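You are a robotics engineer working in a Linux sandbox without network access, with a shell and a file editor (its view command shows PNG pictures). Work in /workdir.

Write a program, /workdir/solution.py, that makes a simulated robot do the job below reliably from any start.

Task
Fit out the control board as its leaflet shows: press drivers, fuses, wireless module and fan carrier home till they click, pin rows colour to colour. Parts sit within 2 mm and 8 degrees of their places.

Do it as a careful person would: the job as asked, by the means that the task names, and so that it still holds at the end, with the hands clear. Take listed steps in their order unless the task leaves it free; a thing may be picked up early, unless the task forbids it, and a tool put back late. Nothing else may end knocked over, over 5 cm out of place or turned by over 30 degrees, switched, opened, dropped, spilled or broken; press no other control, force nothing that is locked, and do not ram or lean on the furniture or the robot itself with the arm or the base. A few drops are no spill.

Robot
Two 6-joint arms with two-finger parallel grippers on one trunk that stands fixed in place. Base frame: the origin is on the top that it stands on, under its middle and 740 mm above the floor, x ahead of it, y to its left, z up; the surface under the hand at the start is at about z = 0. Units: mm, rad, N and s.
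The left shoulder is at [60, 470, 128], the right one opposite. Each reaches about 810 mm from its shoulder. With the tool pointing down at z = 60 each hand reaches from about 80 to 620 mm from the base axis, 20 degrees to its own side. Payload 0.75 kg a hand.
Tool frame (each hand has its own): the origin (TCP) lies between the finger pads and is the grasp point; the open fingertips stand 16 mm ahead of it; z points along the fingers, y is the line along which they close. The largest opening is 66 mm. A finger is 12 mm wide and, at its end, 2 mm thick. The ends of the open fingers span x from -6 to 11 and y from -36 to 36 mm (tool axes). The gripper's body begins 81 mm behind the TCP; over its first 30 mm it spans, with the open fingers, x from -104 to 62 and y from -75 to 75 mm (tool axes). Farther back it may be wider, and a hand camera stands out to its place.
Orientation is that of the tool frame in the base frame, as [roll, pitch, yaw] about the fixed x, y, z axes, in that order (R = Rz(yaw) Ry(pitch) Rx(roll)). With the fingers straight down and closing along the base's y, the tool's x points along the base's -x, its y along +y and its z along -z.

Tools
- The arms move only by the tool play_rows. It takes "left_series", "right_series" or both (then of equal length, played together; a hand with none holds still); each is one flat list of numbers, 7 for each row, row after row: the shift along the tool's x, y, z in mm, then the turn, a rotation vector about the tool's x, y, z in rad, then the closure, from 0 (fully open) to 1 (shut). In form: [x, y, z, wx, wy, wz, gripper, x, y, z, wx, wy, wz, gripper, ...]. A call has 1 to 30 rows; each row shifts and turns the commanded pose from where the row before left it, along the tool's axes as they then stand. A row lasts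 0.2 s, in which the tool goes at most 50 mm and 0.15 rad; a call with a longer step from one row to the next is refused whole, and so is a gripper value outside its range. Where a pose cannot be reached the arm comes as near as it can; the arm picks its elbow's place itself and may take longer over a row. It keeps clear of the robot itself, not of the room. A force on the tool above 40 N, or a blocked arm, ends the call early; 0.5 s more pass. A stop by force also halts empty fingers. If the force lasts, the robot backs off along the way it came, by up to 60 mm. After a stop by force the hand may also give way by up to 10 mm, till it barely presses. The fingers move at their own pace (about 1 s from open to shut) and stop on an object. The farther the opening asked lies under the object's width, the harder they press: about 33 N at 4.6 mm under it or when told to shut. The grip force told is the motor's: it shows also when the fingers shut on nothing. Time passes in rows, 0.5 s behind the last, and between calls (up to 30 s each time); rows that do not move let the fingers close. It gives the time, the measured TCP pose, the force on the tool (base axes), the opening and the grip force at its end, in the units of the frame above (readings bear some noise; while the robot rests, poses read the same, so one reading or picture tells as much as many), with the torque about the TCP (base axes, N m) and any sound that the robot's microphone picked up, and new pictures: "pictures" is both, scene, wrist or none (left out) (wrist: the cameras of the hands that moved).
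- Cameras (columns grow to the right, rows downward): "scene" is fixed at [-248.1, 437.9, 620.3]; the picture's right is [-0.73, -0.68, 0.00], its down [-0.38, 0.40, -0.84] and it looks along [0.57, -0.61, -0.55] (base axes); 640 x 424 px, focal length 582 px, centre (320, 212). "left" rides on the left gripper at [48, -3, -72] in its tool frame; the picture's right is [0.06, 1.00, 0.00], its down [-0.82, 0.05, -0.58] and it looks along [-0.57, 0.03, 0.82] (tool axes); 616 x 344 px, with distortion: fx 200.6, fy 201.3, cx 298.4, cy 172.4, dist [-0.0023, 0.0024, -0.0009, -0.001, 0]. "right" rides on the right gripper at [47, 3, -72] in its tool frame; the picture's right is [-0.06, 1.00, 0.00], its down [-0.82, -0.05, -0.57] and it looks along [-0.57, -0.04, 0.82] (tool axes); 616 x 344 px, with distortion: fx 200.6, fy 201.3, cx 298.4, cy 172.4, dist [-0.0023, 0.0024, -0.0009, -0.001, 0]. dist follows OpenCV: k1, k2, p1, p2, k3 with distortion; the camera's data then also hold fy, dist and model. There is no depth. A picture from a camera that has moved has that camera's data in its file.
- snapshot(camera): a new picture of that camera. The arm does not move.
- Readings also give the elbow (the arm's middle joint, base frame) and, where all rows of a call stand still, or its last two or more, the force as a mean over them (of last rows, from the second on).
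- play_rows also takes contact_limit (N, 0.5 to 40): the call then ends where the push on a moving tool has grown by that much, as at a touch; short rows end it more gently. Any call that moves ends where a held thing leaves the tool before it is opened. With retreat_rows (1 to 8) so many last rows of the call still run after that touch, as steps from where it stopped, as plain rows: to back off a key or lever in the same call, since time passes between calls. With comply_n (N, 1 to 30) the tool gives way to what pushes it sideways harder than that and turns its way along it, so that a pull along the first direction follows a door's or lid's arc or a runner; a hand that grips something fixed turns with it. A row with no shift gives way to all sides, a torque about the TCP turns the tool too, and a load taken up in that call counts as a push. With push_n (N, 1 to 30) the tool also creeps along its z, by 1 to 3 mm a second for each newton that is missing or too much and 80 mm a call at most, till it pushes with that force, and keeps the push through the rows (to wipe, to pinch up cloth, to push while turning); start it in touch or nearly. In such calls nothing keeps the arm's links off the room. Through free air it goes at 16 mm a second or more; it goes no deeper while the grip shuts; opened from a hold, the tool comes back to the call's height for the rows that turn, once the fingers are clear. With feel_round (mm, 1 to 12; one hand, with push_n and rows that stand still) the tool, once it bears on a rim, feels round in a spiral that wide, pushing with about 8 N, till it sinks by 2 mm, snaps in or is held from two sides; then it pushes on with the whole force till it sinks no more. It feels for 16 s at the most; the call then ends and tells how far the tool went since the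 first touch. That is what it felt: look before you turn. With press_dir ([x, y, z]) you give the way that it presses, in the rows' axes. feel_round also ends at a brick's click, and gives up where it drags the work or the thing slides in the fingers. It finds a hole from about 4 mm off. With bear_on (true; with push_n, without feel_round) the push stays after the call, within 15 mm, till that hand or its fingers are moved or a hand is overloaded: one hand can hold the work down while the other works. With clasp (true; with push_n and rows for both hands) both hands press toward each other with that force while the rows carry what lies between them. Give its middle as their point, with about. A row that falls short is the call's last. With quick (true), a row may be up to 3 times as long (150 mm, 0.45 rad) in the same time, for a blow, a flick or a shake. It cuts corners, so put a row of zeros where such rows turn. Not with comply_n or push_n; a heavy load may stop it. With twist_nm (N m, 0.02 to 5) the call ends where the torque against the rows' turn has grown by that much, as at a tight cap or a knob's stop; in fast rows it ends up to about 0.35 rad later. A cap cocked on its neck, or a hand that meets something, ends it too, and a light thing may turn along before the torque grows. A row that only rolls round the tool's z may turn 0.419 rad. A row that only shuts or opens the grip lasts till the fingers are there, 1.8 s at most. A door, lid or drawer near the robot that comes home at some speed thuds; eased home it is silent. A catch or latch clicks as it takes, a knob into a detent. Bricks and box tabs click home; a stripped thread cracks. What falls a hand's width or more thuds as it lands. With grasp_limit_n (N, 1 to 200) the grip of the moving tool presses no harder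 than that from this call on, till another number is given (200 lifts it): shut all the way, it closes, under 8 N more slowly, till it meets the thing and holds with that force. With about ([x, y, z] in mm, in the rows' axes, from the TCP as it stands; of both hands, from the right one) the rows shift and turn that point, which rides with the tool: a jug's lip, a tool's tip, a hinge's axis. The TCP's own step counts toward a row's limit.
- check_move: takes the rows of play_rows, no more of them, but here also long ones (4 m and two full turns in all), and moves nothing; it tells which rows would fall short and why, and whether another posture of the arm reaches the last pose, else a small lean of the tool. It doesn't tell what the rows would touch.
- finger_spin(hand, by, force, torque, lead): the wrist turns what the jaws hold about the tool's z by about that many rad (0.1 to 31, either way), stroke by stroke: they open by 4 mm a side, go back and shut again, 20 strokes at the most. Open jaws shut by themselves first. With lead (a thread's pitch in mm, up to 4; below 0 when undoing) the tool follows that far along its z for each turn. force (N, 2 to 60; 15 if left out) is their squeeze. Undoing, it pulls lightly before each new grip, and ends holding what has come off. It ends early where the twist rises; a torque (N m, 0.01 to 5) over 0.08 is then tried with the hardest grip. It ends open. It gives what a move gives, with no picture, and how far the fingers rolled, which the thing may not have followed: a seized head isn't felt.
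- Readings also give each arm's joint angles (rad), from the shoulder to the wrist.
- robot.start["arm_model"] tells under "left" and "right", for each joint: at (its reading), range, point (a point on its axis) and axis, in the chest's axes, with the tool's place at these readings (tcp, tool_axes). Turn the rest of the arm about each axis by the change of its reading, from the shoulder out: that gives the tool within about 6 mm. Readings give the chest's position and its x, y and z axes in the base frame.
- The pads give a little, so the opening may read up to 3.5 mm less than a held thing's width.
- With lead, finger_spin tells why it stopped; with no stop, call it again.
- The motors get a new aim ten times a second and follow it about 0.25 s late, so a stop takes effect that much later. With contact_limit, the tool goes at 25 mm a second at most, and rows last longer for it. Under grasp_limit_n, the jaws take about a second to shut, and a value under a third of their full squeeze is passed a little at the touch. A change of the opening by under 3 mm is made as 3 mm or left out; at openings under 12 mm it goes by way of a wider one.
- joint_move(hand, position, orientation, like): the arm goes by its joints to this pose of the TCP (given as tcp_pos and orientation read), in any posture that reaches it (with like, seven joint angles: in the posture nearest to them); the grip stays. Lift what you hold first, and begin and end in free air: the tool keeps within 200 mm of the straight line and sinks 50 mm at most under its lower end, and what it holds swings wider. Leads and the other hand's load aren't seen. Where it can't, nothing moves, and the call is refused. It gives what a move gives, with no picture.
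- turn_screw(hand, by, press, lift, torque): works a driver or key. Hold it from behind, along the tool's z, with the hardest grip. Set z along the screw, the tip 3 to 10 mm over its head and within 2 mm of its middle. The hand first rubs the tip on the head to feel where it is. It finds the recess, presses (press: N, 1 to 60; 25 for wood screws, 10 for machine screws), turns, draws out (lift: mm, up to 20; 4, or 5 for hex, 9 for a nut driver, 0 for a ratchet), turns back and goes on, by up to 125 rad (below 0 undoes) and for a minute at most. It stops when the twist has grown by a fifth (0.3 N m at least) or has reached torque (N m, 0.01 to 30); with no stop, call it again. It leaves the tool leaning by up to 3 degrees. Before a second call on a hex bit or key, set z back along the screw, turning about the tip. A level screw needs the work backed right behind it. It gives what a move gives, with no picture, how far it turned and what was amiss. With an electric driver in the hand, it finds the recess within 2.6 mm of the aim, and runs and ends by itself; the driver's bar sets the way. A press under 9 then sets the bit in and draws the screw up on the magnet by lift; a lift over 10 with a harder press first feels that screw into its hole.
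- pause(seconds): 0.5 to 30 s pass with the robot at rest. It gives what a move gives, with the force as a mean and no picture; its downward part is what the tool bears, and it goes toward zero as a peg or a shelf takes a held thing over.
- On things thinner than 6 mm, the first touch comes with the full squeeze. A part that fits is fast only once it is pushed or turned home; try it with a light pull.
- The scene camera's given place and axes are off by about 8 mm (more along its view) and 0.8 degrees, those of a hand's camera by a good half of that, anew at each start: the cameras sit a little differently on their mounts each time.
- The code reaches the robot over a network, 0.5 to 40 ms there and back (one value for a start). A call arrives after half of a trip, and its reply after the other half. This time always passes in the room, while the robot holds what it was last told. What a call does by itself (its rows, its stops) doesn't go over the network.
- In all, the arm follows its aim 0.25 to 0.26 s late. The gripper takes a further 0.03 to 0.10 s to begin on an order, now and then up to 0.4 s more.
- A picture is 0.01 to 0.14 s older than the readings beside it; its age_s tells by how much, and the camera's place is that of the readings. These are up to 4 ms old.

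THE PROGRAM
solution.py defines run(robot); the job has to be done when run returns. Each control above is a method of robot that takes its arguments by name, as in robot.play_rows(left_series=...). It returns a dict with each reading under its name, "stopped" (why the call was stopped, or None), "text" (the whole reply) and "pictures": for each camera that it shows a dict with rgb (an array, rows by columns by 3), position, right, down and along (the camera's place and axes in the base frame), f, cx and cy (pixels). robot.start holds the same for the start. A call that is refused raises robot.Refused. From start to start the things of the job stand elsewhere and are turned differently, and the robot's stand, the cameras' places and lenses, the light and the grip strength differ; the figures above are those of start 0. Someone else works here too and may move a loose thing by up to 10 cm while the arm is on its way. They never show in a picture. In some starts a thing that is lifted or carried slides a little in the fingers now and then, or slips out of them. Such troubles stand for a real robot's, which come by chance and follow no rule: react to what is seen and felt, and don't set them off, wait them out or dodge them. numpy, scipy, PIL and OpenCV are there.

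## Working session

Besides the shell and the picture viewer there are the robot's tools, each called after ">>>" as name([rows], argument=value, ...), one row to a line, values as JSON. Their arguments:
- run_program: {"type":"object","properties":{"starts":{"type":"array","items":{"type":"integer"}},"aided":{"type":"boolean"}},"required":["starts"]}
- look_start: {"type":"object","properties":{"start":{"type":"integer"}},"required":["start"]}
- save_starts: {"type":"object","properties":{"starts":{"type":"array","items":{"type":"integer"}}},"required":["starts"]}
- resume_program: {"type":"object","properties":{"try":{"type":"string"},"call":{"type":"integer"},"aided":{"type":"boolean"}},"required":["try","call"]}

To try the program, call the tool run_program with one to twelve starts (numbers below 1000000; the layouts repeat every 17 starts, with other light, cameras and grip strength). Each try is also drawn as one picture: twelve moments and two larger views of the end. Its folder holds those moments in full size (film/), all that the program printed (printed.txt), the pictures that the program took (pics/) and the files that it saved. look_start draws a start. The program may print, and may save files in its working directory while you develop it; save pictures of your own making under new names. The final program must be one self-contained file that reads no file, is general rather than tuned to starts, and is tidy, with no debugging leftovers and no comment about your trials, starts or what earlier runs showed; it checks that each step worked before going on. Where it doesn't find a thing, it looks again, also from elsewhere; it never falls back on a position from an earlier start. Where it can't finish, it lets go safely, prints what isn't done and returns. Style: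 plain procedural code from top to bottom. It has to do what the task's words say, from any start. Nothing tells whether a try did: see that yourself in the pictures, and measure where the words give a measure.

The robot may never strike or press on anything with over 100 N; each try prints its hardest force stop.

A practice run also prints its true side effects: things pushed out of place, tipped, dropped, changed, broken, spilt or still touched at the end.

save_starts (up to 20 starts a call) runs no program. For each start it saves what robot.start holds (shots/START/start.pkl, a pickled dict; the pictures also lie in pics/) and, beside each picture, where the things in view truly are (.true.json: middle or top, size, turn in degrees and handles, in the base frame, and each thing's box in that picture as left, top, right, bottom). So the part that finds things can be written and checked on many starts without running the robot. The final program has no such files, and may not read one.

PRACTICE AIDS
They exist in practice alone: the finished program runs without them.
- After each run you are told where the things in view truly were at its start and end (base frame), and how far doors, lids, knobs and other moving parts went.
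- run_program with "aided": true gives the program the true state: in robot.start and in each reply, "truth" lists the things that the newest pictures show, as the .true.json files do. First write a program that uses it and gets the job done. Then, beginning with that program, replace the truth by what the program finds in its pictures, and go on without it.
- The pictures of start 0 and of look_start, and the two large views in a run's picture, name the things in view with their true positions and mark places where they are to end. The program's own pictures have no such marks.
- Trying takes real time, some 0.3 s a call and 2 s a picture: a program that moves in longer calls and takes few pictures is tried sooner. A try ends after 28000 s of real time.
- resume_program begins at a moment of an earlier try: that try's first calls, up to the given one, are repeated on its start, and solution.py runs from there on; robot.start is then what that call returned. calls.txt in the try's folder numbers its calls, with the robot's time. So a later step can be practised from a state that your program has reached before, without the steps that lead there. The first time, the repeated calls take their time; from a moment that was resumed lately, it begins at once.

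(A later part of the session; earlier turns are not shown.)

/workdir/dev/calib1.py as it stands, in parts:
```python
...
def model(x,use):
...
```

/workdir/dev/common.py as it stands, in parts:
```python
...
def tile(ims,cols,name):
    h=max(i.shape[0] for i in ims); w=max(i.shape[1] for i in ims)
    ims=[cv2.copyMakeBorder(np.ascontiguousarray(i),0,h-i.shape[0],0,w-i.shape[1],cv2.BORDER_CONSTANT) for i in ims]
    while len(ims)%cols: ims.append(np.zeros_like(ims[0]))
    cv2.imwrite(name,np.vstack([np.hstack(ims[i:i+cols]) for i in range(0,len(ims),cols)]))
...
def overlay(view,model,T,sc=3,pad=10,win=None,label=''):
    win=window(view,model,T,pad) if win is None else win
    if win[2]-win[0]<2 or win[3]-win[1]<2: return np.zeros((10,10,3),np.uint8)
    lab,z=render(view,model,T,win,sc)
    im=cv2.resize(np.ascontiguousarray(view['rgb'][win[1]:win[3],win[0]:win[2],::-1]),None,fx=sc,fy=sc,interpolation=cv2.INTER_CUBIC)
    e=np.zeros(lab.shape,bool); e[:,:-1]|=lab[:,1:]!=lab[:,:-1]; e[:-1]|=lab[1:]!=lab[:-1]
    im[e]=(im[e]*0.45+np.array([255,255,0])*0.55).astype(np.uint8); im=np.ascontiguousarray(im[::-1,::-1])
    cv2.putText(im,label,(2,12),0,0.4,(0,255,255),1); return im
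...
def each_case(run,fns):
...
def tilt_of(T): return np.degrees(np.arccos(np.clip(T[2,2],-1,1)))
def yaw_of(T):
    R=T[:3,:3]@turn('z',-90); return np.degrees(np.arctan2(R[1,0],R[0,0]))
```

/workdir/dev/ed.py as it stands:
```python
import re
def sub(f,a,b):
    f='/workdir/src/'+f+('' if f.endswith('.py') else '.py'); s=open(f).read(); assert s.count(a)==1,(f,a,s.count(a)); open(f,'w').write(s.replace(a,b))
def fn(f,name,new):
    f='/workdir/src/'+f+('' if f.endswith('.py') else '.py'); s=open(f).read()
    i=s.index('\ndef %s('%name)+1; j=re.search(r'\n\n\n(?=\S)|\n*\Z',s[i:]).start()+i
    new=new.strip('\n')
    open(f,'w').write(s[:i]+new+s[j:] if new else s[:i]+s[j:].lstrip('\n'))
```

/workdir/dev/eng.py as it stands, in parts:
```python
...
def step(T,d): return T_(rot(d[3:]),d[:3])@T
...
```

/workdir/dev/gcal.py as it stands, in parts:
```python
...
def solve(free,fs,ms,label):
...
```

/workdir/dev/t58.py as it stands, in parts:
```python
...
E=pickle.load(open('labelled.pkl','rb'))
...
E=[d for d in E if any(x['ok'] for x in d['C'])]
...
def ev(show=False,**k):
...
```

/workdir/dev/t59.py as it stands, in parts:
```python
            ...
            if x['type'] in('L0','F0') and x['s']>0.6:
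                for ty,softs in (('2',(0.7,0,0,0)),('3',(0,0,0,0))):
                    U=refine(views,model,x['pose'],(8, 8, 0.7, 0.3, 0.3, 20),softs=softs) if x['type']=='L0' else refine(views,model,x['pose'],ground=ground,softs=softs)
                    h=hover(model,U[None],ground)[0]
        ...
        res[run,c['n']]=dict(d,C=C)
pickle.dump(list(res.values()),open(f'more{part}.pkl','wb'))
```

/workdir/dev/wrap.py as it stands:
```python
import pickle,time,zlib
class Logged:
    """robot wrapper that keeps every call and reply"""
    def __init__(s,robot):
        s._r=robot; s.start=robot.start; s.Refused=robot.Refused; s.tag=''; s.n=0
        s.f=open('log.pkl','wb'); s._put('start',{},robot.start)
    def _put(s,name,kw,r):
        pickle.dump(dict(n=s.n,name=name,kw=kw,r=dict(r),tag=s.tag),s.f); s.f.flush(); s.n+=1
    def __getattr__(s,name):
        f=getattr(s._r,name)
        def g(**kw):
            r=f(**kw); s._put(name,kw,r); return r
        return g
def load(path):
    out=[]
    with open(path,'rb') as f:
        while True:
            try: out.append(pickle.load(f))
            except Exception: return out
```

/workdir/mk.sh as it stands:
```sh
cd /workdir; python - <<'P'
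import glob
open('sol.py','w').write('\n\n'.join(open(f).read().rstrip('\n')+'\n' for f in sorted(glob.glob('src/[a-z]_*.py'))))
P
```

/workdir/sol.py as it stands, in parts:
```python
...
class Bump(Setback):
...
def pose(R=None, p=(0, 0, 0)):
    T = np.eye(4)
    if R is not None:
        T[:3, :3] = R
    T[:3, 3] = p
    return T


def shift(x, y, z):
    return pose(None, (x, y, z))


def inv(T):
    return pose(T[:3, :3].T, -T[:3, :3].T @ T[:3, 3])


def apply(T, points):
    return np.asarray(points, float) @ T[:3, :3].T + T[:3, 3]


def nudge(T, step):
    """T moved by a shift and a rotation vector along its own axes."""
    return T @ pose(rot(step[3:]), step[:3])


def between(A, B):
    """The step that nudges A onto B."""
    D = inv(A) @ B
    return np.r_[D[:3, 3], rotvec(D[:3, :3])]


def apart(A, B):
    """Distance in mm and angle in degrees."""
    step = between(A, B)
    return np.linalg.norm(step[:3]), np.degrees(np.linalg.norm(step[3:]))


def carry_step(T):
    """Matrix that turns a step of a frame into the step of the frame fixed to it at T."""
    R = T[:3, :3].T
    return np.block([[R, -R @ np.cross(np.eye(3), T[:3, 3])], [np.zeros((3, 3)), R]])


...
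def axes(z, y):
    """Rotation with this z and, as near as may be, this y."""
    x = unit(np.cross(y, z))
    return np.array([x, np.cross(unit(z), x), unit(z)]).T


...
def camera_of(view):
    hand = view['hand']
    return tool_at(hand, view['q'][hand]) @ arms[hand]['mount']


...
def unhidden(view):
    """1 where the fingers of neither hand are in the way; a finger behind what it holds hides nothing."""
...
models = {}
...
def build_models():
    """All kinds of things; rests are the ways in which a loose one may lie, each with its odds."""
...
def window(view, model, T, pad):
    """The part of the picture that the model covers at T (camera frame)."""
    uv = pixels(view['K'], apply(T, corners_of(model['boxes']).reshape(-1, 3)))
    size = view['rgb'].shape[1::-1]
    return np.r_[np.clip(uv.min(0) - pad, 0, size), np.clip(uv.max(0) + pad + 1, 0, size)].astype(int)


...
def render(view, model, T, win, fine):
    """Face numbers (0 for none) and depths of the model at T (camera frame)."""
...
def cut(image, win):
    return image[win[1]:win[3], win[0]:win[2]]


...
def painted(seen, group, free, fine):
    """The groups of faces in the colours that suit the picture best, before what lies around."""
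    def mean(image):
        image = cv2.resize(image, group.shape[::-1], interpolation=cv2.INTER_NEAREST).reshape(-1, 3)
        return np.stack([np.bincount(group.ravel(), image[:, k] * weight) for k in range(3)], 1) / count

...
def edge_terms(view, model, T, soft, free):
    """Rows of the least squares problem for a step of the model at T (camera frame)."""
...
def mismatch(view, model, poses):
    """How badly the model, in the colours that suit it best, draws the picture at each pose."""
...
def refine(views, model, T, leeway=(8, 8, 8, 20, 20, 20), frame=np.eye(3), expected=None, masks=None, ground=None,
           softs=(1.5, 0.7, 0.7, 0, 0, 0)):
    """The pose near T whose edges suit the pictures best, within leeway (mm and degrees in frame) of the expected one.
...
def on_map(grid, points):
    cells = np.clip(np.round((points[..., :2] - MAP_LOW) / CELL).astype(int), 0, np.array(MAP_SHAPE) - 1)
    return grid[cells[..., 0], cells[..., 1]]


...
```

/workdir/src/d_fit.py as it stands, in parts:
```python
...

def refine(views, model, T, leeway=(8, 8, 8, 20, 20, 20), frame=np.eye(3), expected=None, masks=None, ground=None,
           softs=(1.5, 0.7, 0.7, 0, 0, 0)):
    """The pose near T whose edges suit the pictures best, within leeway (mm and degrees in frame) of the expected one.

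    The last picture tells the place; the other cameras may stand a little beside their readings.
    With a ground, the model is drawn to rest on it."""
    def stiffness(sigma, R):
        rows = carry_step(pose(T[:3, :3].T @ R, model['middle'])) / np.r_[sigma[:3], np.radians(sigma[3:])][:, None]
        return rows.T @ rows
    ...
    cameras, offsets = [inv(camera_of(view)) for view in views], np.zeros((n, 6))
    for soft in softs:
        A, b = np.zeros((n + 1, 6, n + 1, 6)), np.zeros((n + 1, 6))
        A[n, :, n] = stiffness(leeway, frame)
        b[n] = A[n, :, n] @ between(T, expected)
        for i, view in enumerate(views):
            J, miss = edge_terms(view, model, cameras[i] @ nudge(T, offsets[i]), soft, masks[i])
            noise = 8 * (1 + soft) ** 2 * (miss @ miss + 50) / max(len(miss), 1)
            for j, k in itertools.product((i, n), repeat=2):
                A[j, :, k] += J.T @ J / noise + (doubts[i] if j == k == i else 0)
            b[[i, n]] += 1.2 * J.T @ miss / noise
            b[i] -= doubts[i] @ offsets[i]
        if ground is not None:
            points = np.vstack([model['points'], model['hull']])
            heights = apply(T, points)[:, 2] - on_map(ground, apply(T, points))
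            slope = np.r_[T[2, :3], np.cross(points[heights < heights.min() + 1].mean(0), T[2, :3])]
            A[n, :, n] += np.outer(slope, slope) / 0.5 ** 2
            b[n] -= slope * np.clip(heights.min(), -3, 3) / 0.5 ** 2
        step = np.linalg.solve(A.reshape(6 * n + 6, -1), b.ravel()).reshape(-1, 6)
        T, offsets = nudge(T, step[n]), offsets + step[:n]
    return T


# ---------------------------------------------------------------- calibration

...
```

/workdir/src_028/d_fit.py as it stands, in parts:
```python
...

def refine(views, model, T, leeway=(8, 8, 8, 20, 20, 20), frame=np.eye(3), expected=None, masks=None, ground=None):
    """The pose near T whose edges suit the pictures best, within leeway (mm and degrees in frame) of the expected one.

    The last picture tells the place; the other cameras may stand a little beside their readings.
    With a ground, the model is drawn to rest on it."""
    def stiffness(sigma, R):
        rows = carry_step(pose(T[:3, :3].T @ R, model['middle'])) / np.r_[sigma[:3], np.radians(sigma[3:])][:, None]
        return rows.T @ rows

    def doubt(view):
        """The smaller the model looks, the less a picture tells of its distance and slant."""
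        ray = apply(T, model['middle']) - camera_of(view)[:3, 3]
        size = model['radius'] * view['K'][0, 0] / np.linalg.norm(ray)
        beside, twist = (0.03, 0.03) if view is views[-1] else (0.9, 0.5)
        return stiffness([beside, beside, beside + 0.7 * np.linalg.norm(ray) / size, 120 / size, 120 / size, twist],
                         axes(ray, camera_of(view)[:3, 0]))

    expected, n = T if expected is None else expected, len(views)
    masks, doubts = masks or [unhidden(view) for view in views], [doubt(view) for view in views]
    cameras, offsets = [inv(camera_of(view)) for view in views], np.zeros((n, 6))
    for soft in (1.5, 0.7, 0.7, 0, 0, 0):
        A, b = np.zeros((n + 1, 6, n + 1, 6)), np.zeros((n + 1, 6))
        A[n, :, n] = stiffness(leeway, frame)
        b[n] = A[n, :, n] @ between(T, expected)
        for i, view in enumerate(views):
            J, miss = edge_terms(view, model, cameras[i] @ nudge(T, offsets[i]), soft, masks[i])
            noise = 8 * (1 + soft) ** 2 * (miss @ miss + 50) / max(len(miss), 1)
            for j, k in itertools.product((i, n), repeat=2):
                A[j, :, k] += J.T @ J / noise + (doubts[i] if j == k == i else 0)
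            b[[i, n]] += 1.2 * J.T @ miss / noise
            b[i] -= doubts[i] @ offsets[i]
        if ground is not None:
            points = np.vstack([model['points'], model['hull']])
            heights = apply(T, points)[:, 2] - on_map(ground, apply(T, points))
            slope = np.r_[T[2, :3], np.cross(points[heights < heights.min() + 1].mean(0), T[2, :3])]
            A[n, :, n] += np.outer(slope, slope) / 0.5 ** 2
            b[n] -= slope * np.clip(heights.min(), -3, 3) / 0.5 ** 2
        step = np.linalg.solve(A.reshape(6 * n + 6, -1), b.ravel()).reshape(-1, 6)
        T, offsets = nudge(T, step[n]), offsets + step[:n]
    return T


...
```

```bash
cd /workdir/dev && sleep 45; cat r1.txt; ls -la more*.pkl; cat > t60.py <<'E'
import t58
from t58 import *
M=pickle.load(open('more0.pkl','rb'))+pickle.load(open('more1.pkl','rb'))
for d in M:
    t=d['truth']
    for x in d['C']:
        T=x['pose']; dy=abs((yaw_of(T)-t['yaw']+180)%360-180)
        if d['kind'] in SYMMETRIC: dy=min(dy,180-dy)
        x['dy']=dy
        x['flip']=abs(tilt_of(T)-t['tilt'])<12 and dy>150 and x['err'][0]<7
        x['ok']=abs(tilt_of(T)-t['tilt'])<12 and dy<30 and x['err'][0]<7
t58.E[:]=M
# same start, by type
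rows=collections.defaultdict(list)
for d in M:
    ok=[x for x in d['C'] if x['ok'] and x['type']=='L0']
    if not ok: continue
    r=max(ok,key=lambda x:x['merit'][0]); g={x['type']:x for x in d['C'] if x['rank']==r['rank']}
    for ty in('L0','L1','L2','L3'): rows[d['kind'],ty].append([g[ty]['mm'].sum()-r['mm'].sum(),g[ty]['mm'][-1]-r['mm'][-1],g[ty]['merit'][0]/r['merit'][0],apart(g[ty]['pose'],r['pose'])[0],g[ty]['dy']])
for k in sorted(rows): a=np.array(rows[k]); print(k,len(a),np.median(a,0),np.percentile(a*[1,1,-1,1,1],95,0))
for types in (['L0','L1','F1'],['L2','F2'],['L3','F3'],['L0','L2','F2'],['L0','L3','F1'],['L0','L3','F3'],['L1','L3','F1'],['L0','L1','L3','F1','F3']):
    for mu in (0.2,0.35): ev(mu=mu,before=1,types=types,nsel=7,raw=0.9)
E
python t60.py
```

```text
none ok [('028_start173', 124, 'gold', 101)]
-rw-r--r-- 1 agent agent 6316643 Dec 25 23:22 more0.pkl
-rw-r--r-- 1 agent agent 5734922 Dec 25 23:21 more1.pkl
none ok [('028_start173', 124, 'gold', 101)]
('blue', 'L0') 277 [0.   0.   1.   0.   0.87] [ 0.    0.   -1.    0.    2.86]
('blue', 'L1') 277 [131.64  49.54   0.97   0.57   0.47] [1631.65  692.65   -0.56    2.72    1.27]
('blue', 'L2') 277 [126.32  37.72   0.97   0.54   0.46] [1564.71  671.86   -0.59    2.44    1.27]
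('blue', 'L3') 277 [139.3   39.62   0.97   0.57   0.48] [1543.55  690.01   -0.6     2.52    1.3 ]
('gold', 'L0') 85 [0.   0.   1.   0.   0.81] [ 0.    0.   -1.    0.    2.45]
('gold', 'L1') 85 [-19.98 -24.16   0.97   0.6    0.31] [475.86 177.02  -0.93   1.1    1.06]
('gold', 'L2') 85 [ -7.68 -30.35   0.98   0.58   0.28] [455.79 160.39  -0.91   1.21   0.91]
('gold', 'L3') 85 [ -9.43 -21.91   0.98   0.57   0.32] [555.45 208.01  -0.89   1.41   0.89]
('module', 'L0') 102 [0.   0.   1.   0.   0.58] [ 0.    0.   -1.    0.    1.62]
('module', 'L1') 102 [-44.67 -88.47   0.98   0.49   0.48] [347.97 144.43  -0.92   1.26   1.29]
('module', 'L2') 102 [-44.25 -77.31   0.98   0.51   0.49] [388.29 159.73  -0.92   1.29   1.28]
('module', 'L3') 102 [-60.21 -87.84   0.98   0.51   0.47] [395.46 183.63  -0.93   1.22   1.42]
('red', 'L0') 98 [0.   0.   1.   0.   0.58] [ 0.    0.   -1.    0.    2.05]
('red', 'L1') 98 [-13.53 -14.59   1.     0.35   0.59] [187.17  83.15  -0.97   0.87   1.83]
('red', 'L2') 98 [-24.5  -21.76   1.     0.34   0.6 ] [119.63  60.94  -0.98   0.85   1.67]
('red', 'L3') 98 [-26.51 -19.31   1.     0.31   0.46] [127.32  47.22  -0.98   0.76   1.76]
('yellow', 'L0') 91 [0.   0.   1.   0.   0.69] [ 0.    0.   -1.    0.    1.88]
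('yellow', 'L1') 91 [-35.99 -20.39   1.     0.46   0.63] [221.69 117.38  -0.83   1.48   1.76]
('yellow', 'L2') 91 [-35.24 -21.71   1.     0.44   0.58] [227.81 134.95  -0.84   1.36   1.79]
('yellow', 'L3') 91 [-44.84 -22.98   1.     0.42   0.58] [175.91  39.21  -0.93   1.11   1.8 ]
{'mu': 0.2, 'before': 1, 'types': ['L0', 'L1', 'F1'], 'nsel': 7, 'raw': 0.9} bad 7 flip 2 [0.04 0.05] [0.9  0.88] {'L1': 520, 'L0': 117, 'F1': 28}
{'mu': 0.35, 'before': 1, 'types': ['L0', 'L1', 'F1'], 'nsel': 7, 'raw': 0.9} bad 5 flip 2 [0.04 0.05] [0.89 1.18] {'L1': 495, 'L0': 139, 'F1': 31}
{'mu': 0.2, 'before': 1, 'types': ['L2', 'F2'], 'nsel': 7, 'raw': 0.9} bad 20 flip 11 [0.47 0.78] [1.03 2.45] {'L2': 610, 'F2': 55}
{'mu': 0.35, 'before': 1, 'types': ['L2', 'F2'], 'nsel': 7, 'raw': 0.9} bad 20 flip 13 [0.47 0.77] [0.97 2.52] {'L2': 606, 'F2': 59}
{'mu': 0.2, 'before': 1, 'types': ['L3', 'F3'], 'nsel': 7, 'raw': 0.9} bad 21 flip 13 [0.46 0.78] [1.01 2.35] {'L3': 613, 'F3': 52}
{'mu': 0.35, 'before': 1, 'types': ['L3', 'F3'], 'nsel': 7, 'raw': 0.9} bad 24 flip 17 [0.46 0.78] [0.97 2.41] {'L3': 602, 'F3': 63}
{'mu': 0.2, 'before': 1, 'types': ['L0', 'L2', 'F2'], 'nsel': 7, 'raw': 0.9} bad 4 flip 3 [0.48 0.78] [1.17 2.52] {'L2': 527, 'L0': 108, 'F2': 30}
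{'mu': 0.35, 'before': 1, 'types': ['L0', 'L2', 'F2'], 'nsel': 7, 'raw': 0.9} bad 5 flip 4 [0.48 0.78] [1.15 2.51] {'L2': 496, 'L0': 140, 'F2': 29}
{'mu': 0.2, 'before': 1, 'types': ['L0', 'L3', 'F1'], 'nsel': 7, 'raw': 0.9} bad 6 flip 2 [0.45 0.74] [1.12 2.17] {'L3': 524, 'L0': 112, 'F1': 29}
{'mu': 0.35, 'before': 1, 'types': ['L0', 'L3', 'F1'], 'nsel': 7, 'raw': 0.9} bad 6 flip 3 [0.46 0.74] [1.12 2.21] {'L3': 497, 'L0': 139, 'F1': 29}
{'mu': 0.2, 'before': 1, 'types': ['L0', 'L3', 'F3'], 'nsel': 7, 'raw': 0.9} bad 6 flip 2 [0.48 0.78] [1.15 2.47] {'L3': 524, 'L0': 114, 'F3': 27}
{'mu': 0.35, 'before': 1, 'types': ['L0', 'L3', 'F3'], 'nsel': 7, 'raw': 0.9} bad 6 flip 3 [0.48 0.77] [1.14 2.47] {'L3': 495, 'L0': 138, 'F3': 32}
{'mu': 0.2, 'before': 1, 'types': ['L1', 'L3', 'F1'], 'nsel': 7, 'raw': 0.9} bad 21 flip 11 [0.24 0.28] [0.84 1.6 ] {'L3': 356, 'F1': 39, 'L1': 270}
{'mu': 0.35, 'before': 1, 'types': ['L1', 'L3', 'F1'], 'nsel': 7, 'raw': 0.9} bad 23 flip 11 [0.22 0.27] [0.83 1.67] {'L3': 342, 'F1': 42, 'L1': 281}
{'mu': 0.2, 'before': 1, 'types': ['L0', 'L1', 'L3', 'F1', 'F3'], 'nsel': 7, 'raw': 0.9} bad 5 flip 2 [0.3  0.38] [1.09 2.  ] {'L3': 296, 'L0': 100, 'F1': 15, 'L1': 240, 'F3': 14}
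{'mu': 0.35, 'before': 1, 'types': ['L0', 'L1', 'L3', 'F1', 'F3'], 'nsel': 7, 'raw': 0.9} bad 6 flip 2 [0.29 0.36] [1.09 2.  ] {'L3': 268, 'L0': 122, 'F1': 15, 'L1': 243, 'F3': 17}
```

```bash
cd /workdir/dev && cat > t61.py <<'E'
from common import *
M=pickle.load(open('more0.pkl','rb'))+pickle.load(open('more1.pkl','rb'))
build_models()
bad=[]
for d in M:
    ok=[x for x in d['C'] if x['ok'] and x['type']=='L0']
    if not ok: continue
    r=max(ok,key=lambda x:x['merit'][0]); g={x['type']:x for x in d['C'] if x['rank']==r['rank']}
    bad.append((g['L1']['mm'][-1]-r['mm'][-1],d,r,g))
bad.sort(key=lambda b:-b[0]); ims=[]; seen=set()
for e,d,r,g in bad[:40]:
    if d['run'] in seen or len(seen)>=4: continue
    seen.add(d['run'])
    for c,(name,views),L in each_case(d['run'],['relocate']):
        if c['n']!=d['n']: continue
        m=models[d['kind']]; print(d['run'],d['n'],round(e),len(views),r['mm'].round(),g['L1']['mm'].round())
        for k in range(1,9):
            U=refine(views,m,r['pose'],(8, 8, 0.7, 0.3, 0.3, 20),softs=[0]*k); print('   ',apply(U,m['middle'])-apply(r['pose'],m['middle']))
        for v in (views[0],views[-1]):
            win=window(v,m,inv(camera_of(v))@r['pose'],8); sc=max(1,int(230/max(win[2:]-win[:2])))
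            ims+=[overlay(v,m,inv(camera_of(v))@T,sc,win=win) for T in (r['pose'],g['L1']['pose'])]
tile(ims,4,'/workdir/v/a.png')
E
python t61.py
```

```text
024_start26 55 931 2 [1453.  558.] [3002. 1488.]
    [ 0.39  0.57 -0.01]
    [ 0.56  1.48 -0.04]
    [ 0.96  2.64 -0.03]
    [ 1.14  3.31 -0.02]
    [1.28 3.73 0.  ]
    [1.28 3.8  0.  ]
    [1.4  3.99 0.03]
    [1.39 4.08 0.03]
020_start9 92 878 2 [514. 638.] [1323. 1516.]
    [ 0.73  0.04 -0.16]
    [ 1.67  0.14 -0.3 ]
    [ 2.77  0.29 -0.44]
    [ 3.51  0.31 -0.54]
    [ 3.5   0.32 -0.54]
    [ 3.56  0.49 -0.51]
    [ 3.77  0.61 -0.51]
    [ 3.44  0.65 -0.45]
020_start1 80 783 2 [995. 623.] [2062. 1406.]
    [-0.05 -0.49 -0.06]
    [-0.27 -1.12 -0.18]
    [-0.45 -2.17 -0.3 ]
    [-0.66 -3.09 -0.41]
    [-0.78 -3.79 -0.47]
    [-0.72 -3.51 -0.44]
    [-0.82 -4.02 -0.48]
    [-0.89 -3.56 -0.48]
024_start22 80 732 3 [782. 702. 865.] [1165.  807. 1597.]
    [ 0.29 -0.18 -0.15]
    [ 0.52 -0.22 -0.15]
    [ 0.54 -0.28 -0.11]
    [ 0.65 -0.29 -0.09]
    [ 0.73 -0.29 -0.07]
    [ 0.74 -0.28 -0.06]
    [ 0.77 -0.25 -0.04]
    [ 0.78 -0.25 -0.03]
```

View /workdir/v/a.png

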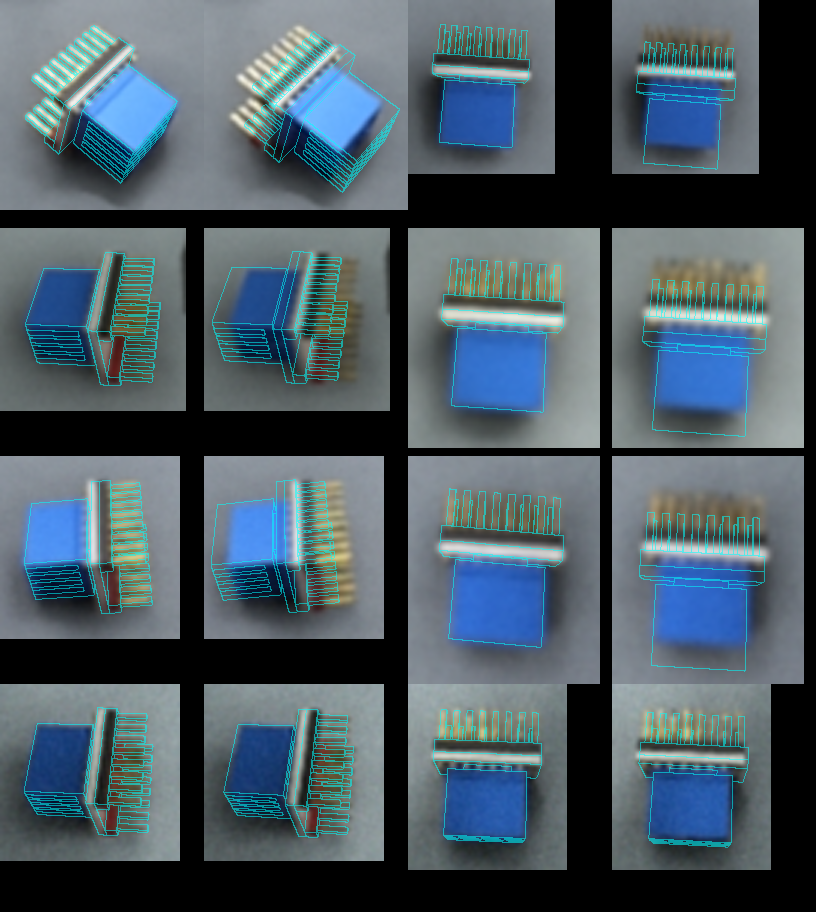

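```bash
cd /workdir/dev && cat > t62.py <<'E'
from common import *
M=pickle.load(open('more0.pkl','rb'))+pickle.load(open('more1.pkl','rb'))
build_models(); ims=[]
for run,n in (('020_start9',92),('020_start1',80)):
  d=[d for d in M if d['run']==run and d['n']==n][0]
  r=max([x for x in d['C'] if x['ok'] and x['type']=='L0'],key=lambda x:x['merit'][0])
  for c,(name,views),L in each_case(run,['relocate']):
    if c['n']!=n: continue
    m=models['blue']
    for v in views:
        free=unhidden(v); out=[]
        for dz in np.arange(-2,2.1,0.5):
            T=inv(camera_of(v))@r['pose']@shift(0,0,dz)
            J,miss=edge_terms(v,m,T,0,free); out.append((J[:,2]@miss)/(J[:,2]@J[:,2]))
        print(np.array(out),mismatch(v,m,[r['pose']@shift(0,0,dz) for dz in np.arange(-2,2.1,0.5)]).round())
        T=inv(camera_of(v))@r['pose']; win=window(v,m,T,6); face,depth=render(v,m,T,win,2)
        seen=cut(v['rgb'],win).astype(np.float32); drawn=painted(seen,m['group'][face],cut(free,win).astype(np.float32),2)
        big=lambda a:cv2.resize(np.clip(a[::-1,::-1,::-1],0,255).astype(np.uint8),None,fx=3,fy=3,interpolation=cv2.INTER_NEAREST)
        ims+=[big(seen),big(drawn),big(128+2*(seen-drawn))]
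tile(ims,6,'/workdir/v/a.png')
E
python t62.py
```

```text
[ 0.07  0.14  0.31  0.21 -0.08 -0.25 -0.2   0.12 -0.1 ] [1074. 1069.  946.  650.  515.  802. 1014. 1041.  989.]
[ 0.14  0.01  0.11  0.16 -0.13 -0.32 -0.22  0.33 -0.08] [1001.  990.  949.  712.  658. 1031. 1202. 1174. 1107.]
[ 0.14  0.06  0.04  0.19  0.14 -0.16 -0.31 -0.1   0.04] [1449. 1426. 1390. 1213.  995. 1062. 1456. 1579. 1605.]
[ 0.24  0.1   0.04  0.13 -0.03 -0.27 -0.3   0.25  0.09] [1041.  949.  892.  774.  621.  909. 1163. 1160. 1017.]
```

View /workdir/v/a.png

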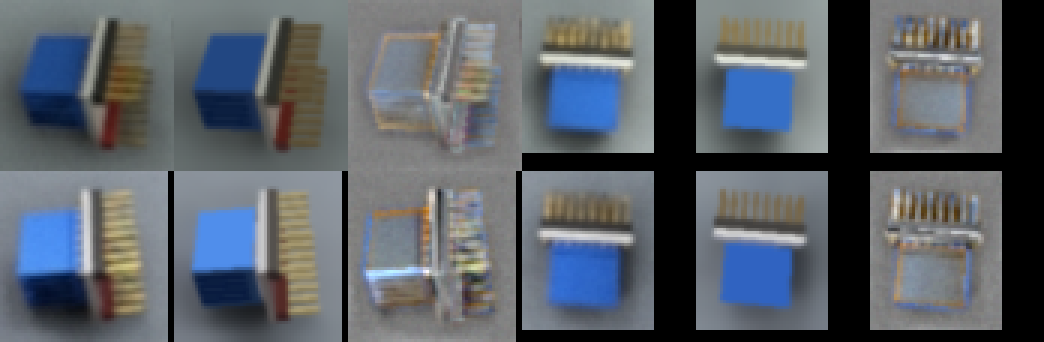

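```bash
cd /workdir/dev && cat > t62.py <<'E'
from common import *
import inspect as I
src=open('/workdir/src/d_fit.py').read(); src=src[src.index('def refine'):src.index('# ---------------------------------------------------------------- calibration')]
src=src.replace("        T, offsets = nudge","        C=carry_step(shift(*model['middle'])); print('   step',(step@C.T*[1,1,1,57,57,57]).round(2).tolist())\n        T, offsets = nudge").replace("            for j, k in","            print('     own',(carry_step(shift(*model['middle']))@np.linalg.solve(J.T@J,J.T@miss)*[1,1,1,57,57,57]).round(2),np.sqrt(np.diag(J.T@J/noise))[:3])\n            for j, k in")
exec(src,sol.__dict__)
M=pickle.load(open('more0.pkl','rb'))+pickle.load(open('more1.pkl','rb'))
build_models(); ims=[]
for run,n in (('020_start9',92),):
  d=[d for d in M if d['run']==run and d['n']==n][0]
  r=max([x for x in d['C'] if x['ok'] and x['type']=='L0'],key=lambda x:x['merit'][0])
  for c,(name,views),L in each_case(run,['relocate']):
    if c['n']!=n: continue
    m=models['blue']; print(r['pose'])
    sol.refine(views,m,r['pose'],(8, 8, 0.7, 0.3, 0.3, 20),softs=[0]*3)
E
python t62.py
```

```text
[[  0.14  -0.19   0.97 189.36]
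 [ -0.99  -0.03   0.14 -95.17]
 [  0.    -0.98  -0.19   8.72]
 [  0.     0.     0.     1.  ]]
     own [ 0.57  0.73  0.18  0.36  0.13 -0.  ] [32.26 37.07 81.07]
     own [ 0.07 -0.34  0.74  6.42 -0.22 -0.52] [25.52  5.19 67.45]
   step [[0.62, 0.87, -0.53, 0.3, 0.25, -0.03], [-0.01, -0.67, 0.04, 6.64, -0.12, -0.37], [0.06, 0.01, 0.74, 0.11, -0.1, 0.02]]
     own [-0.01 -0.04 -0.03  0.14 -0.01  0.09] [34.45 39.96 90.83]
     own [ 0.08  0.19  0.99  7.86  0.06 -0.61] [27.76 15.41 78.15]
   step [[-0.06, -0.01, -0.99, 0.17, -0.31, 0.05], [0.0, 0.04, -0.0, 7.34, -0.13, -0.36], [0.04, -0.04, 0.95, 0.0, 0.29, 0.04]]
     own [ 0.01 -0.01 -0.01  0.02 -0.04  0.  ] [35.02 40.51 93.09]
     own [ 0.01 -1.04  1.29  7.16 -0.07 -0.12] [25.9  24.97 74.83]
   step [[-0.01, 0.06, -1.14, 0.02, -0.13, -0.0], [-0.01, -1.03, 0.06, 6.17, -0.09, 0.02], [0.01, -0.07, 1.12, 0.0, 0.07, 0.01]]
```

```bash
cd /workdir/dev && cp ../sol.py sol_old.py && python - <<'E'
from ed import *
fn('d_fit','refine','''
def refine(views, model, T, leeway=(8, 8, 8, 20, 20, 20), frame=np.eye(3), expected=None, masks=None, ground=None):
    """The pose near T whose edges suit the pictures best, within leeway (mm and degrees in frame) of the expected one.

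    The last picture tells the place; the other cameras may stand a little beside their readings.
    With a ground, the model is drawn to rest on it."""
    def along(R):
        """Matrix that turns a step of T into a shift and a turn of the model's middle along these axes."""
        return carry_step(pose(T[:3, :3].T @ R, model['middle']))

    def stiffness(rows, sigma):
        rows = rows / np.r_[sigma[:3], np.radians(sigma[3:])][:, None]
        return rows.T @ rows

    def doubt(view, H):
        """How stiffly this view holds the model, and the matrix that keeps of a step what moves it across the picture.

        The smaller the model looks, the less a picture tells of its distance and slant."""
        ray = apply(T, model['middle']) - camera_of(view)[:3, 3]
        size = model['radius'] * view['K'][0, 0] / np.linalg.norm(ray)
        beside, twist = (0.03, 0.03) if view is views[-1] else (0.9, 0.5)
        rows, across = along(axes(ray, camera_of(view)[:3, 0])), [0, 1, 5]
        steps = np.linalg.inv(rows)[:, across]
        rows[across] = np.linalg.solve(steps.T @ H @ steps + 1e-3 * np.eye(3), steps.T @ H + 1e-3 * rows[across])
        sigma = [beside, beside, beside + 0.7 * np.linalg.norm(ray) / size, 120 / size, 120 / size, twist]
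        return stiffness(rows, sigma), steps @ rows[across]

    expected, n = T if expected is None else expected, len(views)
    masks, offsets, keep = masks or [unhidden(view) for view in views], np.zeros((n, 6)), np.zeros((n, 6, 6))
    for soft in (1.5, 0.7, 0.7, 0, 0, 0):
        A, b = np.zeros((n + 1, 6, n + 1, 6)), np.zeros((n + 1, 6))
        A[n, :, n] = stiffness(along(frame), leeway)
        b[n] = A[n, :, n] @ between(T, expected)
        for i, view in enumerate(views):
            J, miss = edge_terms(view, model, inv(camera_of(view)) @ nudge(T, offsets[i]), soft, masks[i])
            noise = 8 * (1 + soft) ** 2 * (miss @ miss + 50) / max(len(miss), 1)
            held, keep[i] = doubt(view, J.T @ J / noise)
            for j, k in itertools.product((i, n), repeat=2):
                A[j, :, k] += J.T @ J / noise + (held if j == k == i else 0)
            b[[i, n]] += 1.2 * J.T @ miss / noise
            b[i] -= held @ offsets[i]
        if ground is not None:
            points = np.vstack([model['points'], model['hull']])
            heights = apply(T, points)[:, 2] - on_map(ground, apply(T, points))
            slope = np.r_[T[2, :3], np.cross(points[heights < heights.min() + 1].mean(0), T[2, :3])]
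            A[n, :, n] += np.outer(slope, slope) / 0.5 ** 2
            b[n] -= slope * np.clip(heights.min(), -3, 3) / 0.5 ** 2
        step = np.linalg.solve(A.reshape(6 * n + 6, -1), b.ravel()).reshape(-1, 6)
        T, offsets = nudge(T, step[n]), offsets + np.einsum('nij,nj->ni', keep, step[:n])
    return T
''')
E
cd ..; sh mk.sh; cd dev; sed -i "s/for ty,softs in (('2',(0.7,0,0,0)),('3',(0,0,0,0))):/for ty in '2':/; s/,softs=softs//g; s/more{part}/more2_{part}/" t59.py; sed -i "s/more0.pkl/more2_0.pkl/; s/more1.pkl/more2_1.pkl/; s/for ty in('L0','L1','L2','L3')/for ty in('L0','L1','L2')/; s/^for types in .*/for types in (['L0','L1','F1'],['L2','F2'],['L0','L2','F2'],['L0','L2','F1']):/" t60.py; (timeout 570 python t59.py 0 > r1.txt 2>&1 &) ; timeout 570 python t59.py 1; sleep 40; cat r1.txt; python t60.py
```

```text
none ok [('028_start173', 124, 'gold', 101)]
none ok [('028_start173', 124, 'gold', 101)]
('blue', 'L0') 277 [0.   0.   1.   0.   0.87] [ 0.    0.   -1.    0.    2.86]
('blue', 'L1') 277 [131.63  49.43   0.97   0.57   0.47] [1630.98  692.65   -0.56    2.72    1.27]
('blue', 'L2') 277 [-148.36 -157.56    0.99    0.34    0.45] [ 59.35 -17.33  -0.95   0.76   1.23]
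('gold', 'L0') 85 [0.   0.   1.   0.   0.81] [ 0.    0.   -1.    0.    2.45]
('gold', 'L1') 85 [-19.98 -23.99   0.97   0.6    0.31] [476.73 176.97  -0.93   1.1    1.06]
('gold', 'L2') 85 [-98.47 -77.21   0.99   0.39   0.27] [ 66.04 -21.05  -0.97   0.78   0.89]
('module', 'L0') 102 [0.   0.   1.   0.   0.58] [ 0.    0.   -1.    0.    1.62]
('module', 'L1') 102 [-44.98 -88.47   0.98   0.49   0.48] [347.97 143.89  -0.92   1.26   1.29]
('module', 'L2') 102 [-149.54 -173.8     0.99    0.45    0.4 ] [ 23.95 -15.88  -0.92   1.14   1.1 ]
('red', 'L0') 98 [0.   0.   1.   0.   0.58] [ 0.    0.   -1.    0.    2.05]
('red', 'L1') 98 [-13.53 -14.59   1.     0.35   0.59] [187.16  83.15  -0.97   0.87   1.83]
('red', 'L2') 98 [-39.77 -46.36   0.99   0.37   0.35] [42.99 -2.58 -0.98  0.8   1.32]
('yellow', 'L0') 91 [0.   0.   1.   0.   0.69] [ 0.    0.   -1.    0.    1.88]
('yellow', 'L1') 91 [-36.17 -20.58   1.     0.46   0.63] [222.38 117.38  -0.83   1.48   1.76]
('yellow', 'L2') 91 [-73.61 -57.34   0.99   0.45   0.4 ] [38.13  1.1  -0.93  1.16  1.43]
{'mu': 0.2, 'before': 1, 'types': ['L0', 'L1', 'F1'], 'nsel': 7, 'raw': 0.9} bad 7 flip 2 [0.04 0.05] [0.9  0.88] {'L1': 520, 'L0': 117, 'F1': 28}
{'mu': 0.35, 'before': 1, 'types': ['L0', 'L1', 'F1'], 'nsel': 7, 'raw': 0.9} bad 5 flip 2 [0.04 0.05] [0.89 1.18] {'L1': 495, 'L0': 139, 'F1': 31}
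{'mu': 0.2, 'before': 1, 'types': ['L2', 'F2'], 'nsel': 7, 'raw': 0.9} bad 6 flip 2 [0.49 0.78] [1.2 2.6] {'L2': 634, 'F2': 31}
{'mu': 0.35, 'before': 1, 'types': ['L2', 'F2'], 'nsel': 7, 'raw': 0.9} bad 5 flip 1 [0.49 0.78] [1.2 2.7] {'L2': 631, 'F2': 34}
{'mu': 0.2, 'before': 1, 'types': ['L0', 'L2', 'F2'], 'nsel': 7, 'raw': 0.9} bad 6 flip 2 [0.49 0.78] [1.2 2.6] {'L2': 632, 'F2': 30, 'L0': 3}
{'mu': 0.35, 'before': 1, 'types': ['L0', 'L2', 'F2'], 'nsel': 7, 'raw': 0.9} bad 5 flip 1 [0.49 0.78] [1.2 2.7] {'L2': 628, 'F2': 34, 'L0': 3}
{'mu': 0.2, 'before': 1, 'types': ['L0', 'L2', 'F1'], 'nsel': 7, 'raw': 0.9} bad 8 flip 1 [0.46 0.73] [1.13 2.23] {'L2': 638, 'F1': 25, 'L0': 2}
{'mu': 0.35, 'before': 1, 'types': ['L0', 'L2', 'F1'], 'nsel': 7, 'raw': 0.9} bad 5 flip 1 [0.46 0.74] [1.15 2.29] {'L2': 632, 'F1': 30, 'L0': 3}
```

```bash
cd /workdir/dev && cat t37.py; cat >> t60.py <<'E'
for before in(0,1):
    for mu in (0,0.2,0.35,0.5): ev(mu=mu,before=before,types=['L2','F2'],nsel=7,show=mu==0.35)
    for nsel in (3,4,5): ev(mu=0.35,before=before,types=['L2','F2'],nsel=nsel)
    ev(mu=0.35,before=before,types=['L2','F2'],nsel=7,rest=False)
    ev(mu=0.35,before=before,types=['L2','F2'],nsel=7,smin=0.75)
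print(np.mean([len({x['rank'] for x in d['C']}) for d in M]),np.mean([len({x['rank'] for x in d['C'] if x['s']>0.75}) for d in M]))
E
python t60.py | tail -23
```

```text
import sys,re,glob,os,numpy as np
np.set_printoptions(precision=2,suppress=True,linewidth=170)
rows=[]
for d in sorted(sum([glob.glob(f'/workdir/runs/{r}_start*') for r in sys.argv[1:]],[])):
    f=d+'/dev.txt'; f=f if os.path.exists(f) else d+'/printed.txt'
    L=open(f).read().split('\n'); name=''
    for i,l in enumerate(L):
        if l.startswith('=='): name=l[3:].split(' call')[0]
        s=re.sub(r'\s+',' ',l.strip())
        if s.startswith('gap right'): ax=s.split()[3]
        if s.startswith('over'):
            o=np.array(s[6:-1].split(),float); k=i+1; blk=[]
            while L[k].startswith(('   HEARD','   STOPPED','   push','   now','   eased')): blk.append(L[k]); k+=1
            ok=any('snap' in b for b in blk); p25=any('push 25' in b for b in blk)
            kind=[w for w in('driver','fuse','module','carrier') if w in name][0]
            rows.append((kind,ax,ok,p25,o))
            if (not ok or p25) and kind!='module': print(d.split('/')[-1],name,ax,o,'ok' if ok else 'FAIL','p25'*p25,[re.sub(r'\s+',' ',b) for b in blk if 'now' in b or 'push 20' in b])
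for key in sorted({r[:2] for r in rows}):
    R=[r for r in rows if r[:2]==key]; O=np.array([r[4] for r in R])
    print(key,len(R),'ok',sum(r[2] for r in R),'mean',O.mean(0),'sd',O.std(0),'max',abs(O[:,:2]).max(0))
{'mu': 0.2, 'before': 1, 'types': ['L0', 'L2', 'F1'], 'nsel': 7, 'raw': 0.9} bad 8 flip 1 [0.46 0.73] [1.13 2.23] {'L2': 638, 'F1': 25, 'L0': 2}
{'mu': 0.35, 'before': 1, 'types': ['L0', 'L2', 'F1'], 'nsel': 7, 'raw': 0.9} bad 5 flip 1 [0.46 0.74] [1.15 2.29] {'L2': 632, 'F1': 30, 'L0': 3}
{'mu': 0, 'before': 0, 'types': ['L2', 'F2'], 'nsel': 7} bad 20 flip 6 [0.49 0.76] [1.21 2.35] {'L2': 640, 'F2': 23, 'L0': 2}
{'mu': 0.2, 'before': 0, 'types': ['L2', 'F2'], 'nsel': 7} bad 7 flip 5 [0.49 0.76] [1.2  2.49] {'L2': 633, 'F2': 30, 'L0': 2}
{'mu': 0.35, 'before': 0, 'types': ['L2', 'F2'], 'nsel': 7} bad 5 flip 5 [0.49 0.76] [1.2  2.58] {'L2': 629, 'F2': 34, 'L0': 2}
     [('19_14', 159, 'gold', 'L2', 13, 0), ('19_14', 160, 'gold', 'L2', 13, 0), ('20_2', 35, 'blue', 'L0', 101, 101), ('21_13', 237, 'yellow', 'L0', 90, 90), ('24_19', 256, 'module', 'L2', 0, 88)]
{'mu': 0.5, 'before': 0, 'types': ['L2', 'F2'], 'nsel': 7} bad 5 flip 6 [0.49 0.75] [1.21 2.61] {'L2': 628, 'F2': 35, 'L0': 2}
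{'mu': 0.35, 'before': 0, 'types': ['L2', 'F2'], 'nsel': 3} bad 14 flip 5 [0.49 0.75] [1.2 2.6] {'L2': 628, 'F2': 35, 'L0': 2}
{'mu': 0.35, 'before': 0, 'types': ['L2', 'F2'], 'nsel': 4} bad 11 flip 5 [0.49 0.75] [1.2 2.6] {'L2': 629, 'F2': 34, 'L0': 2}
{'mu': 0.35, 'before': 0, 'types': ['L2', 'F2'], 'nsel': 5} bad 8 flip 5 [0.49 0.75] [1.2  2.59] {'L2': 629, 'F2': 34, 'L0': 2}
{'mu': 0.35, 'before': 0, 'types': ['L2', 'F2'], 'nsel': 7, 'rest': False} bad 11 flip 5 [0.49 0.75] [1.21 2.56] {'L2': 630, 'F2': 33, 'L0': 2}
{'mu': 0.35, 'before': 0, 'types': ['L2', 'F2'], 'nsel': 7, 'smin': 0.75} bad 7 flip 5 [0.49 0.75] [1.2  2.55] {'L2': 630, 'F2': 33, 'L0': 2}
{'mu': 0, 'before': 1, 'types': ['L2', 'F2'], 'nsel': 7} bad 19 flip 2 [0.5  0.79] [1.2  2.44] {'L2': 643, 'F2': 22}
{'mu': 0.2, 'before': 1, 'types': ['L2', 'F2'], 'nsel': 7} bad 6 flip 2 [0.49 0.78] [1.2 2.6] {'L2': 634, 'F2': 31}
{'mu': 0.35, 'before': 1, 'types': ['L2', 'F2'], 'nsel': 7} bad 5 flip 1 [0.49 0.78] [1.2 2.7] {'L2': 631, 'F2': 34}
     [('19_14', 159, 'gold', 'L2', 13, 0), ('19_14', 160, 'gold', 'L2', 13, 0), ('20_2', 35, 'blue', 'L2', 101, 101), ('21_13', 237, 'yellow', 'L2', 90, 90), ('24_19', 256, 'module', 'L2', 0, 88)]
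{'mu': 0.5, 'before': 1, 'types': ['L2', 'F2'], 'nsel': 7} bad 5 flip 1 [0.49 0.78] [1.21 2.73] {'L2': 630, 'F2': 35}
{'mu': 0.35, 'before': 1, 'types': ['L2', 'F2'], 'nsel': 3} bad 12 flip 1 [0.49 0.78] [1.2  2.72] {'L2': 631, 'F2': 34}
{'mu': 0.35, 'before': 1, 'types': ['L2', 'F2'], 'nsel': 4} bad 10 flip 1 [0.49 0.78] [1.19 2.72] {'L2': 631, 'F2': 34}
{'mu': 0.35, 'before': 1, 'types': ['L2', 'F2'], 'nsel': 5} bad 7 flip 1 [0.49 0.78] [1.18 2.71] {'L2': 631, 'F2': 34}
{'mu': 0.35, 'before': 1, 'types': ['L2', 'F2'], 'nsel': 7, 'rest': False} bad 10 flip 1 [0.49 0.78] [1.2  2.69] {'L2': 632, 'F2': 33}
{'mu': 0.35, 'before': 1, 'types': ['L2', 'F2'], 'nsel': 7, 'smin': 0.75} bad 7 flip 1 [0.48 0.78] [1.18 2.63] {'L2': 632, 'F2': 33}
5.126315789473685 4.144360902255639
```

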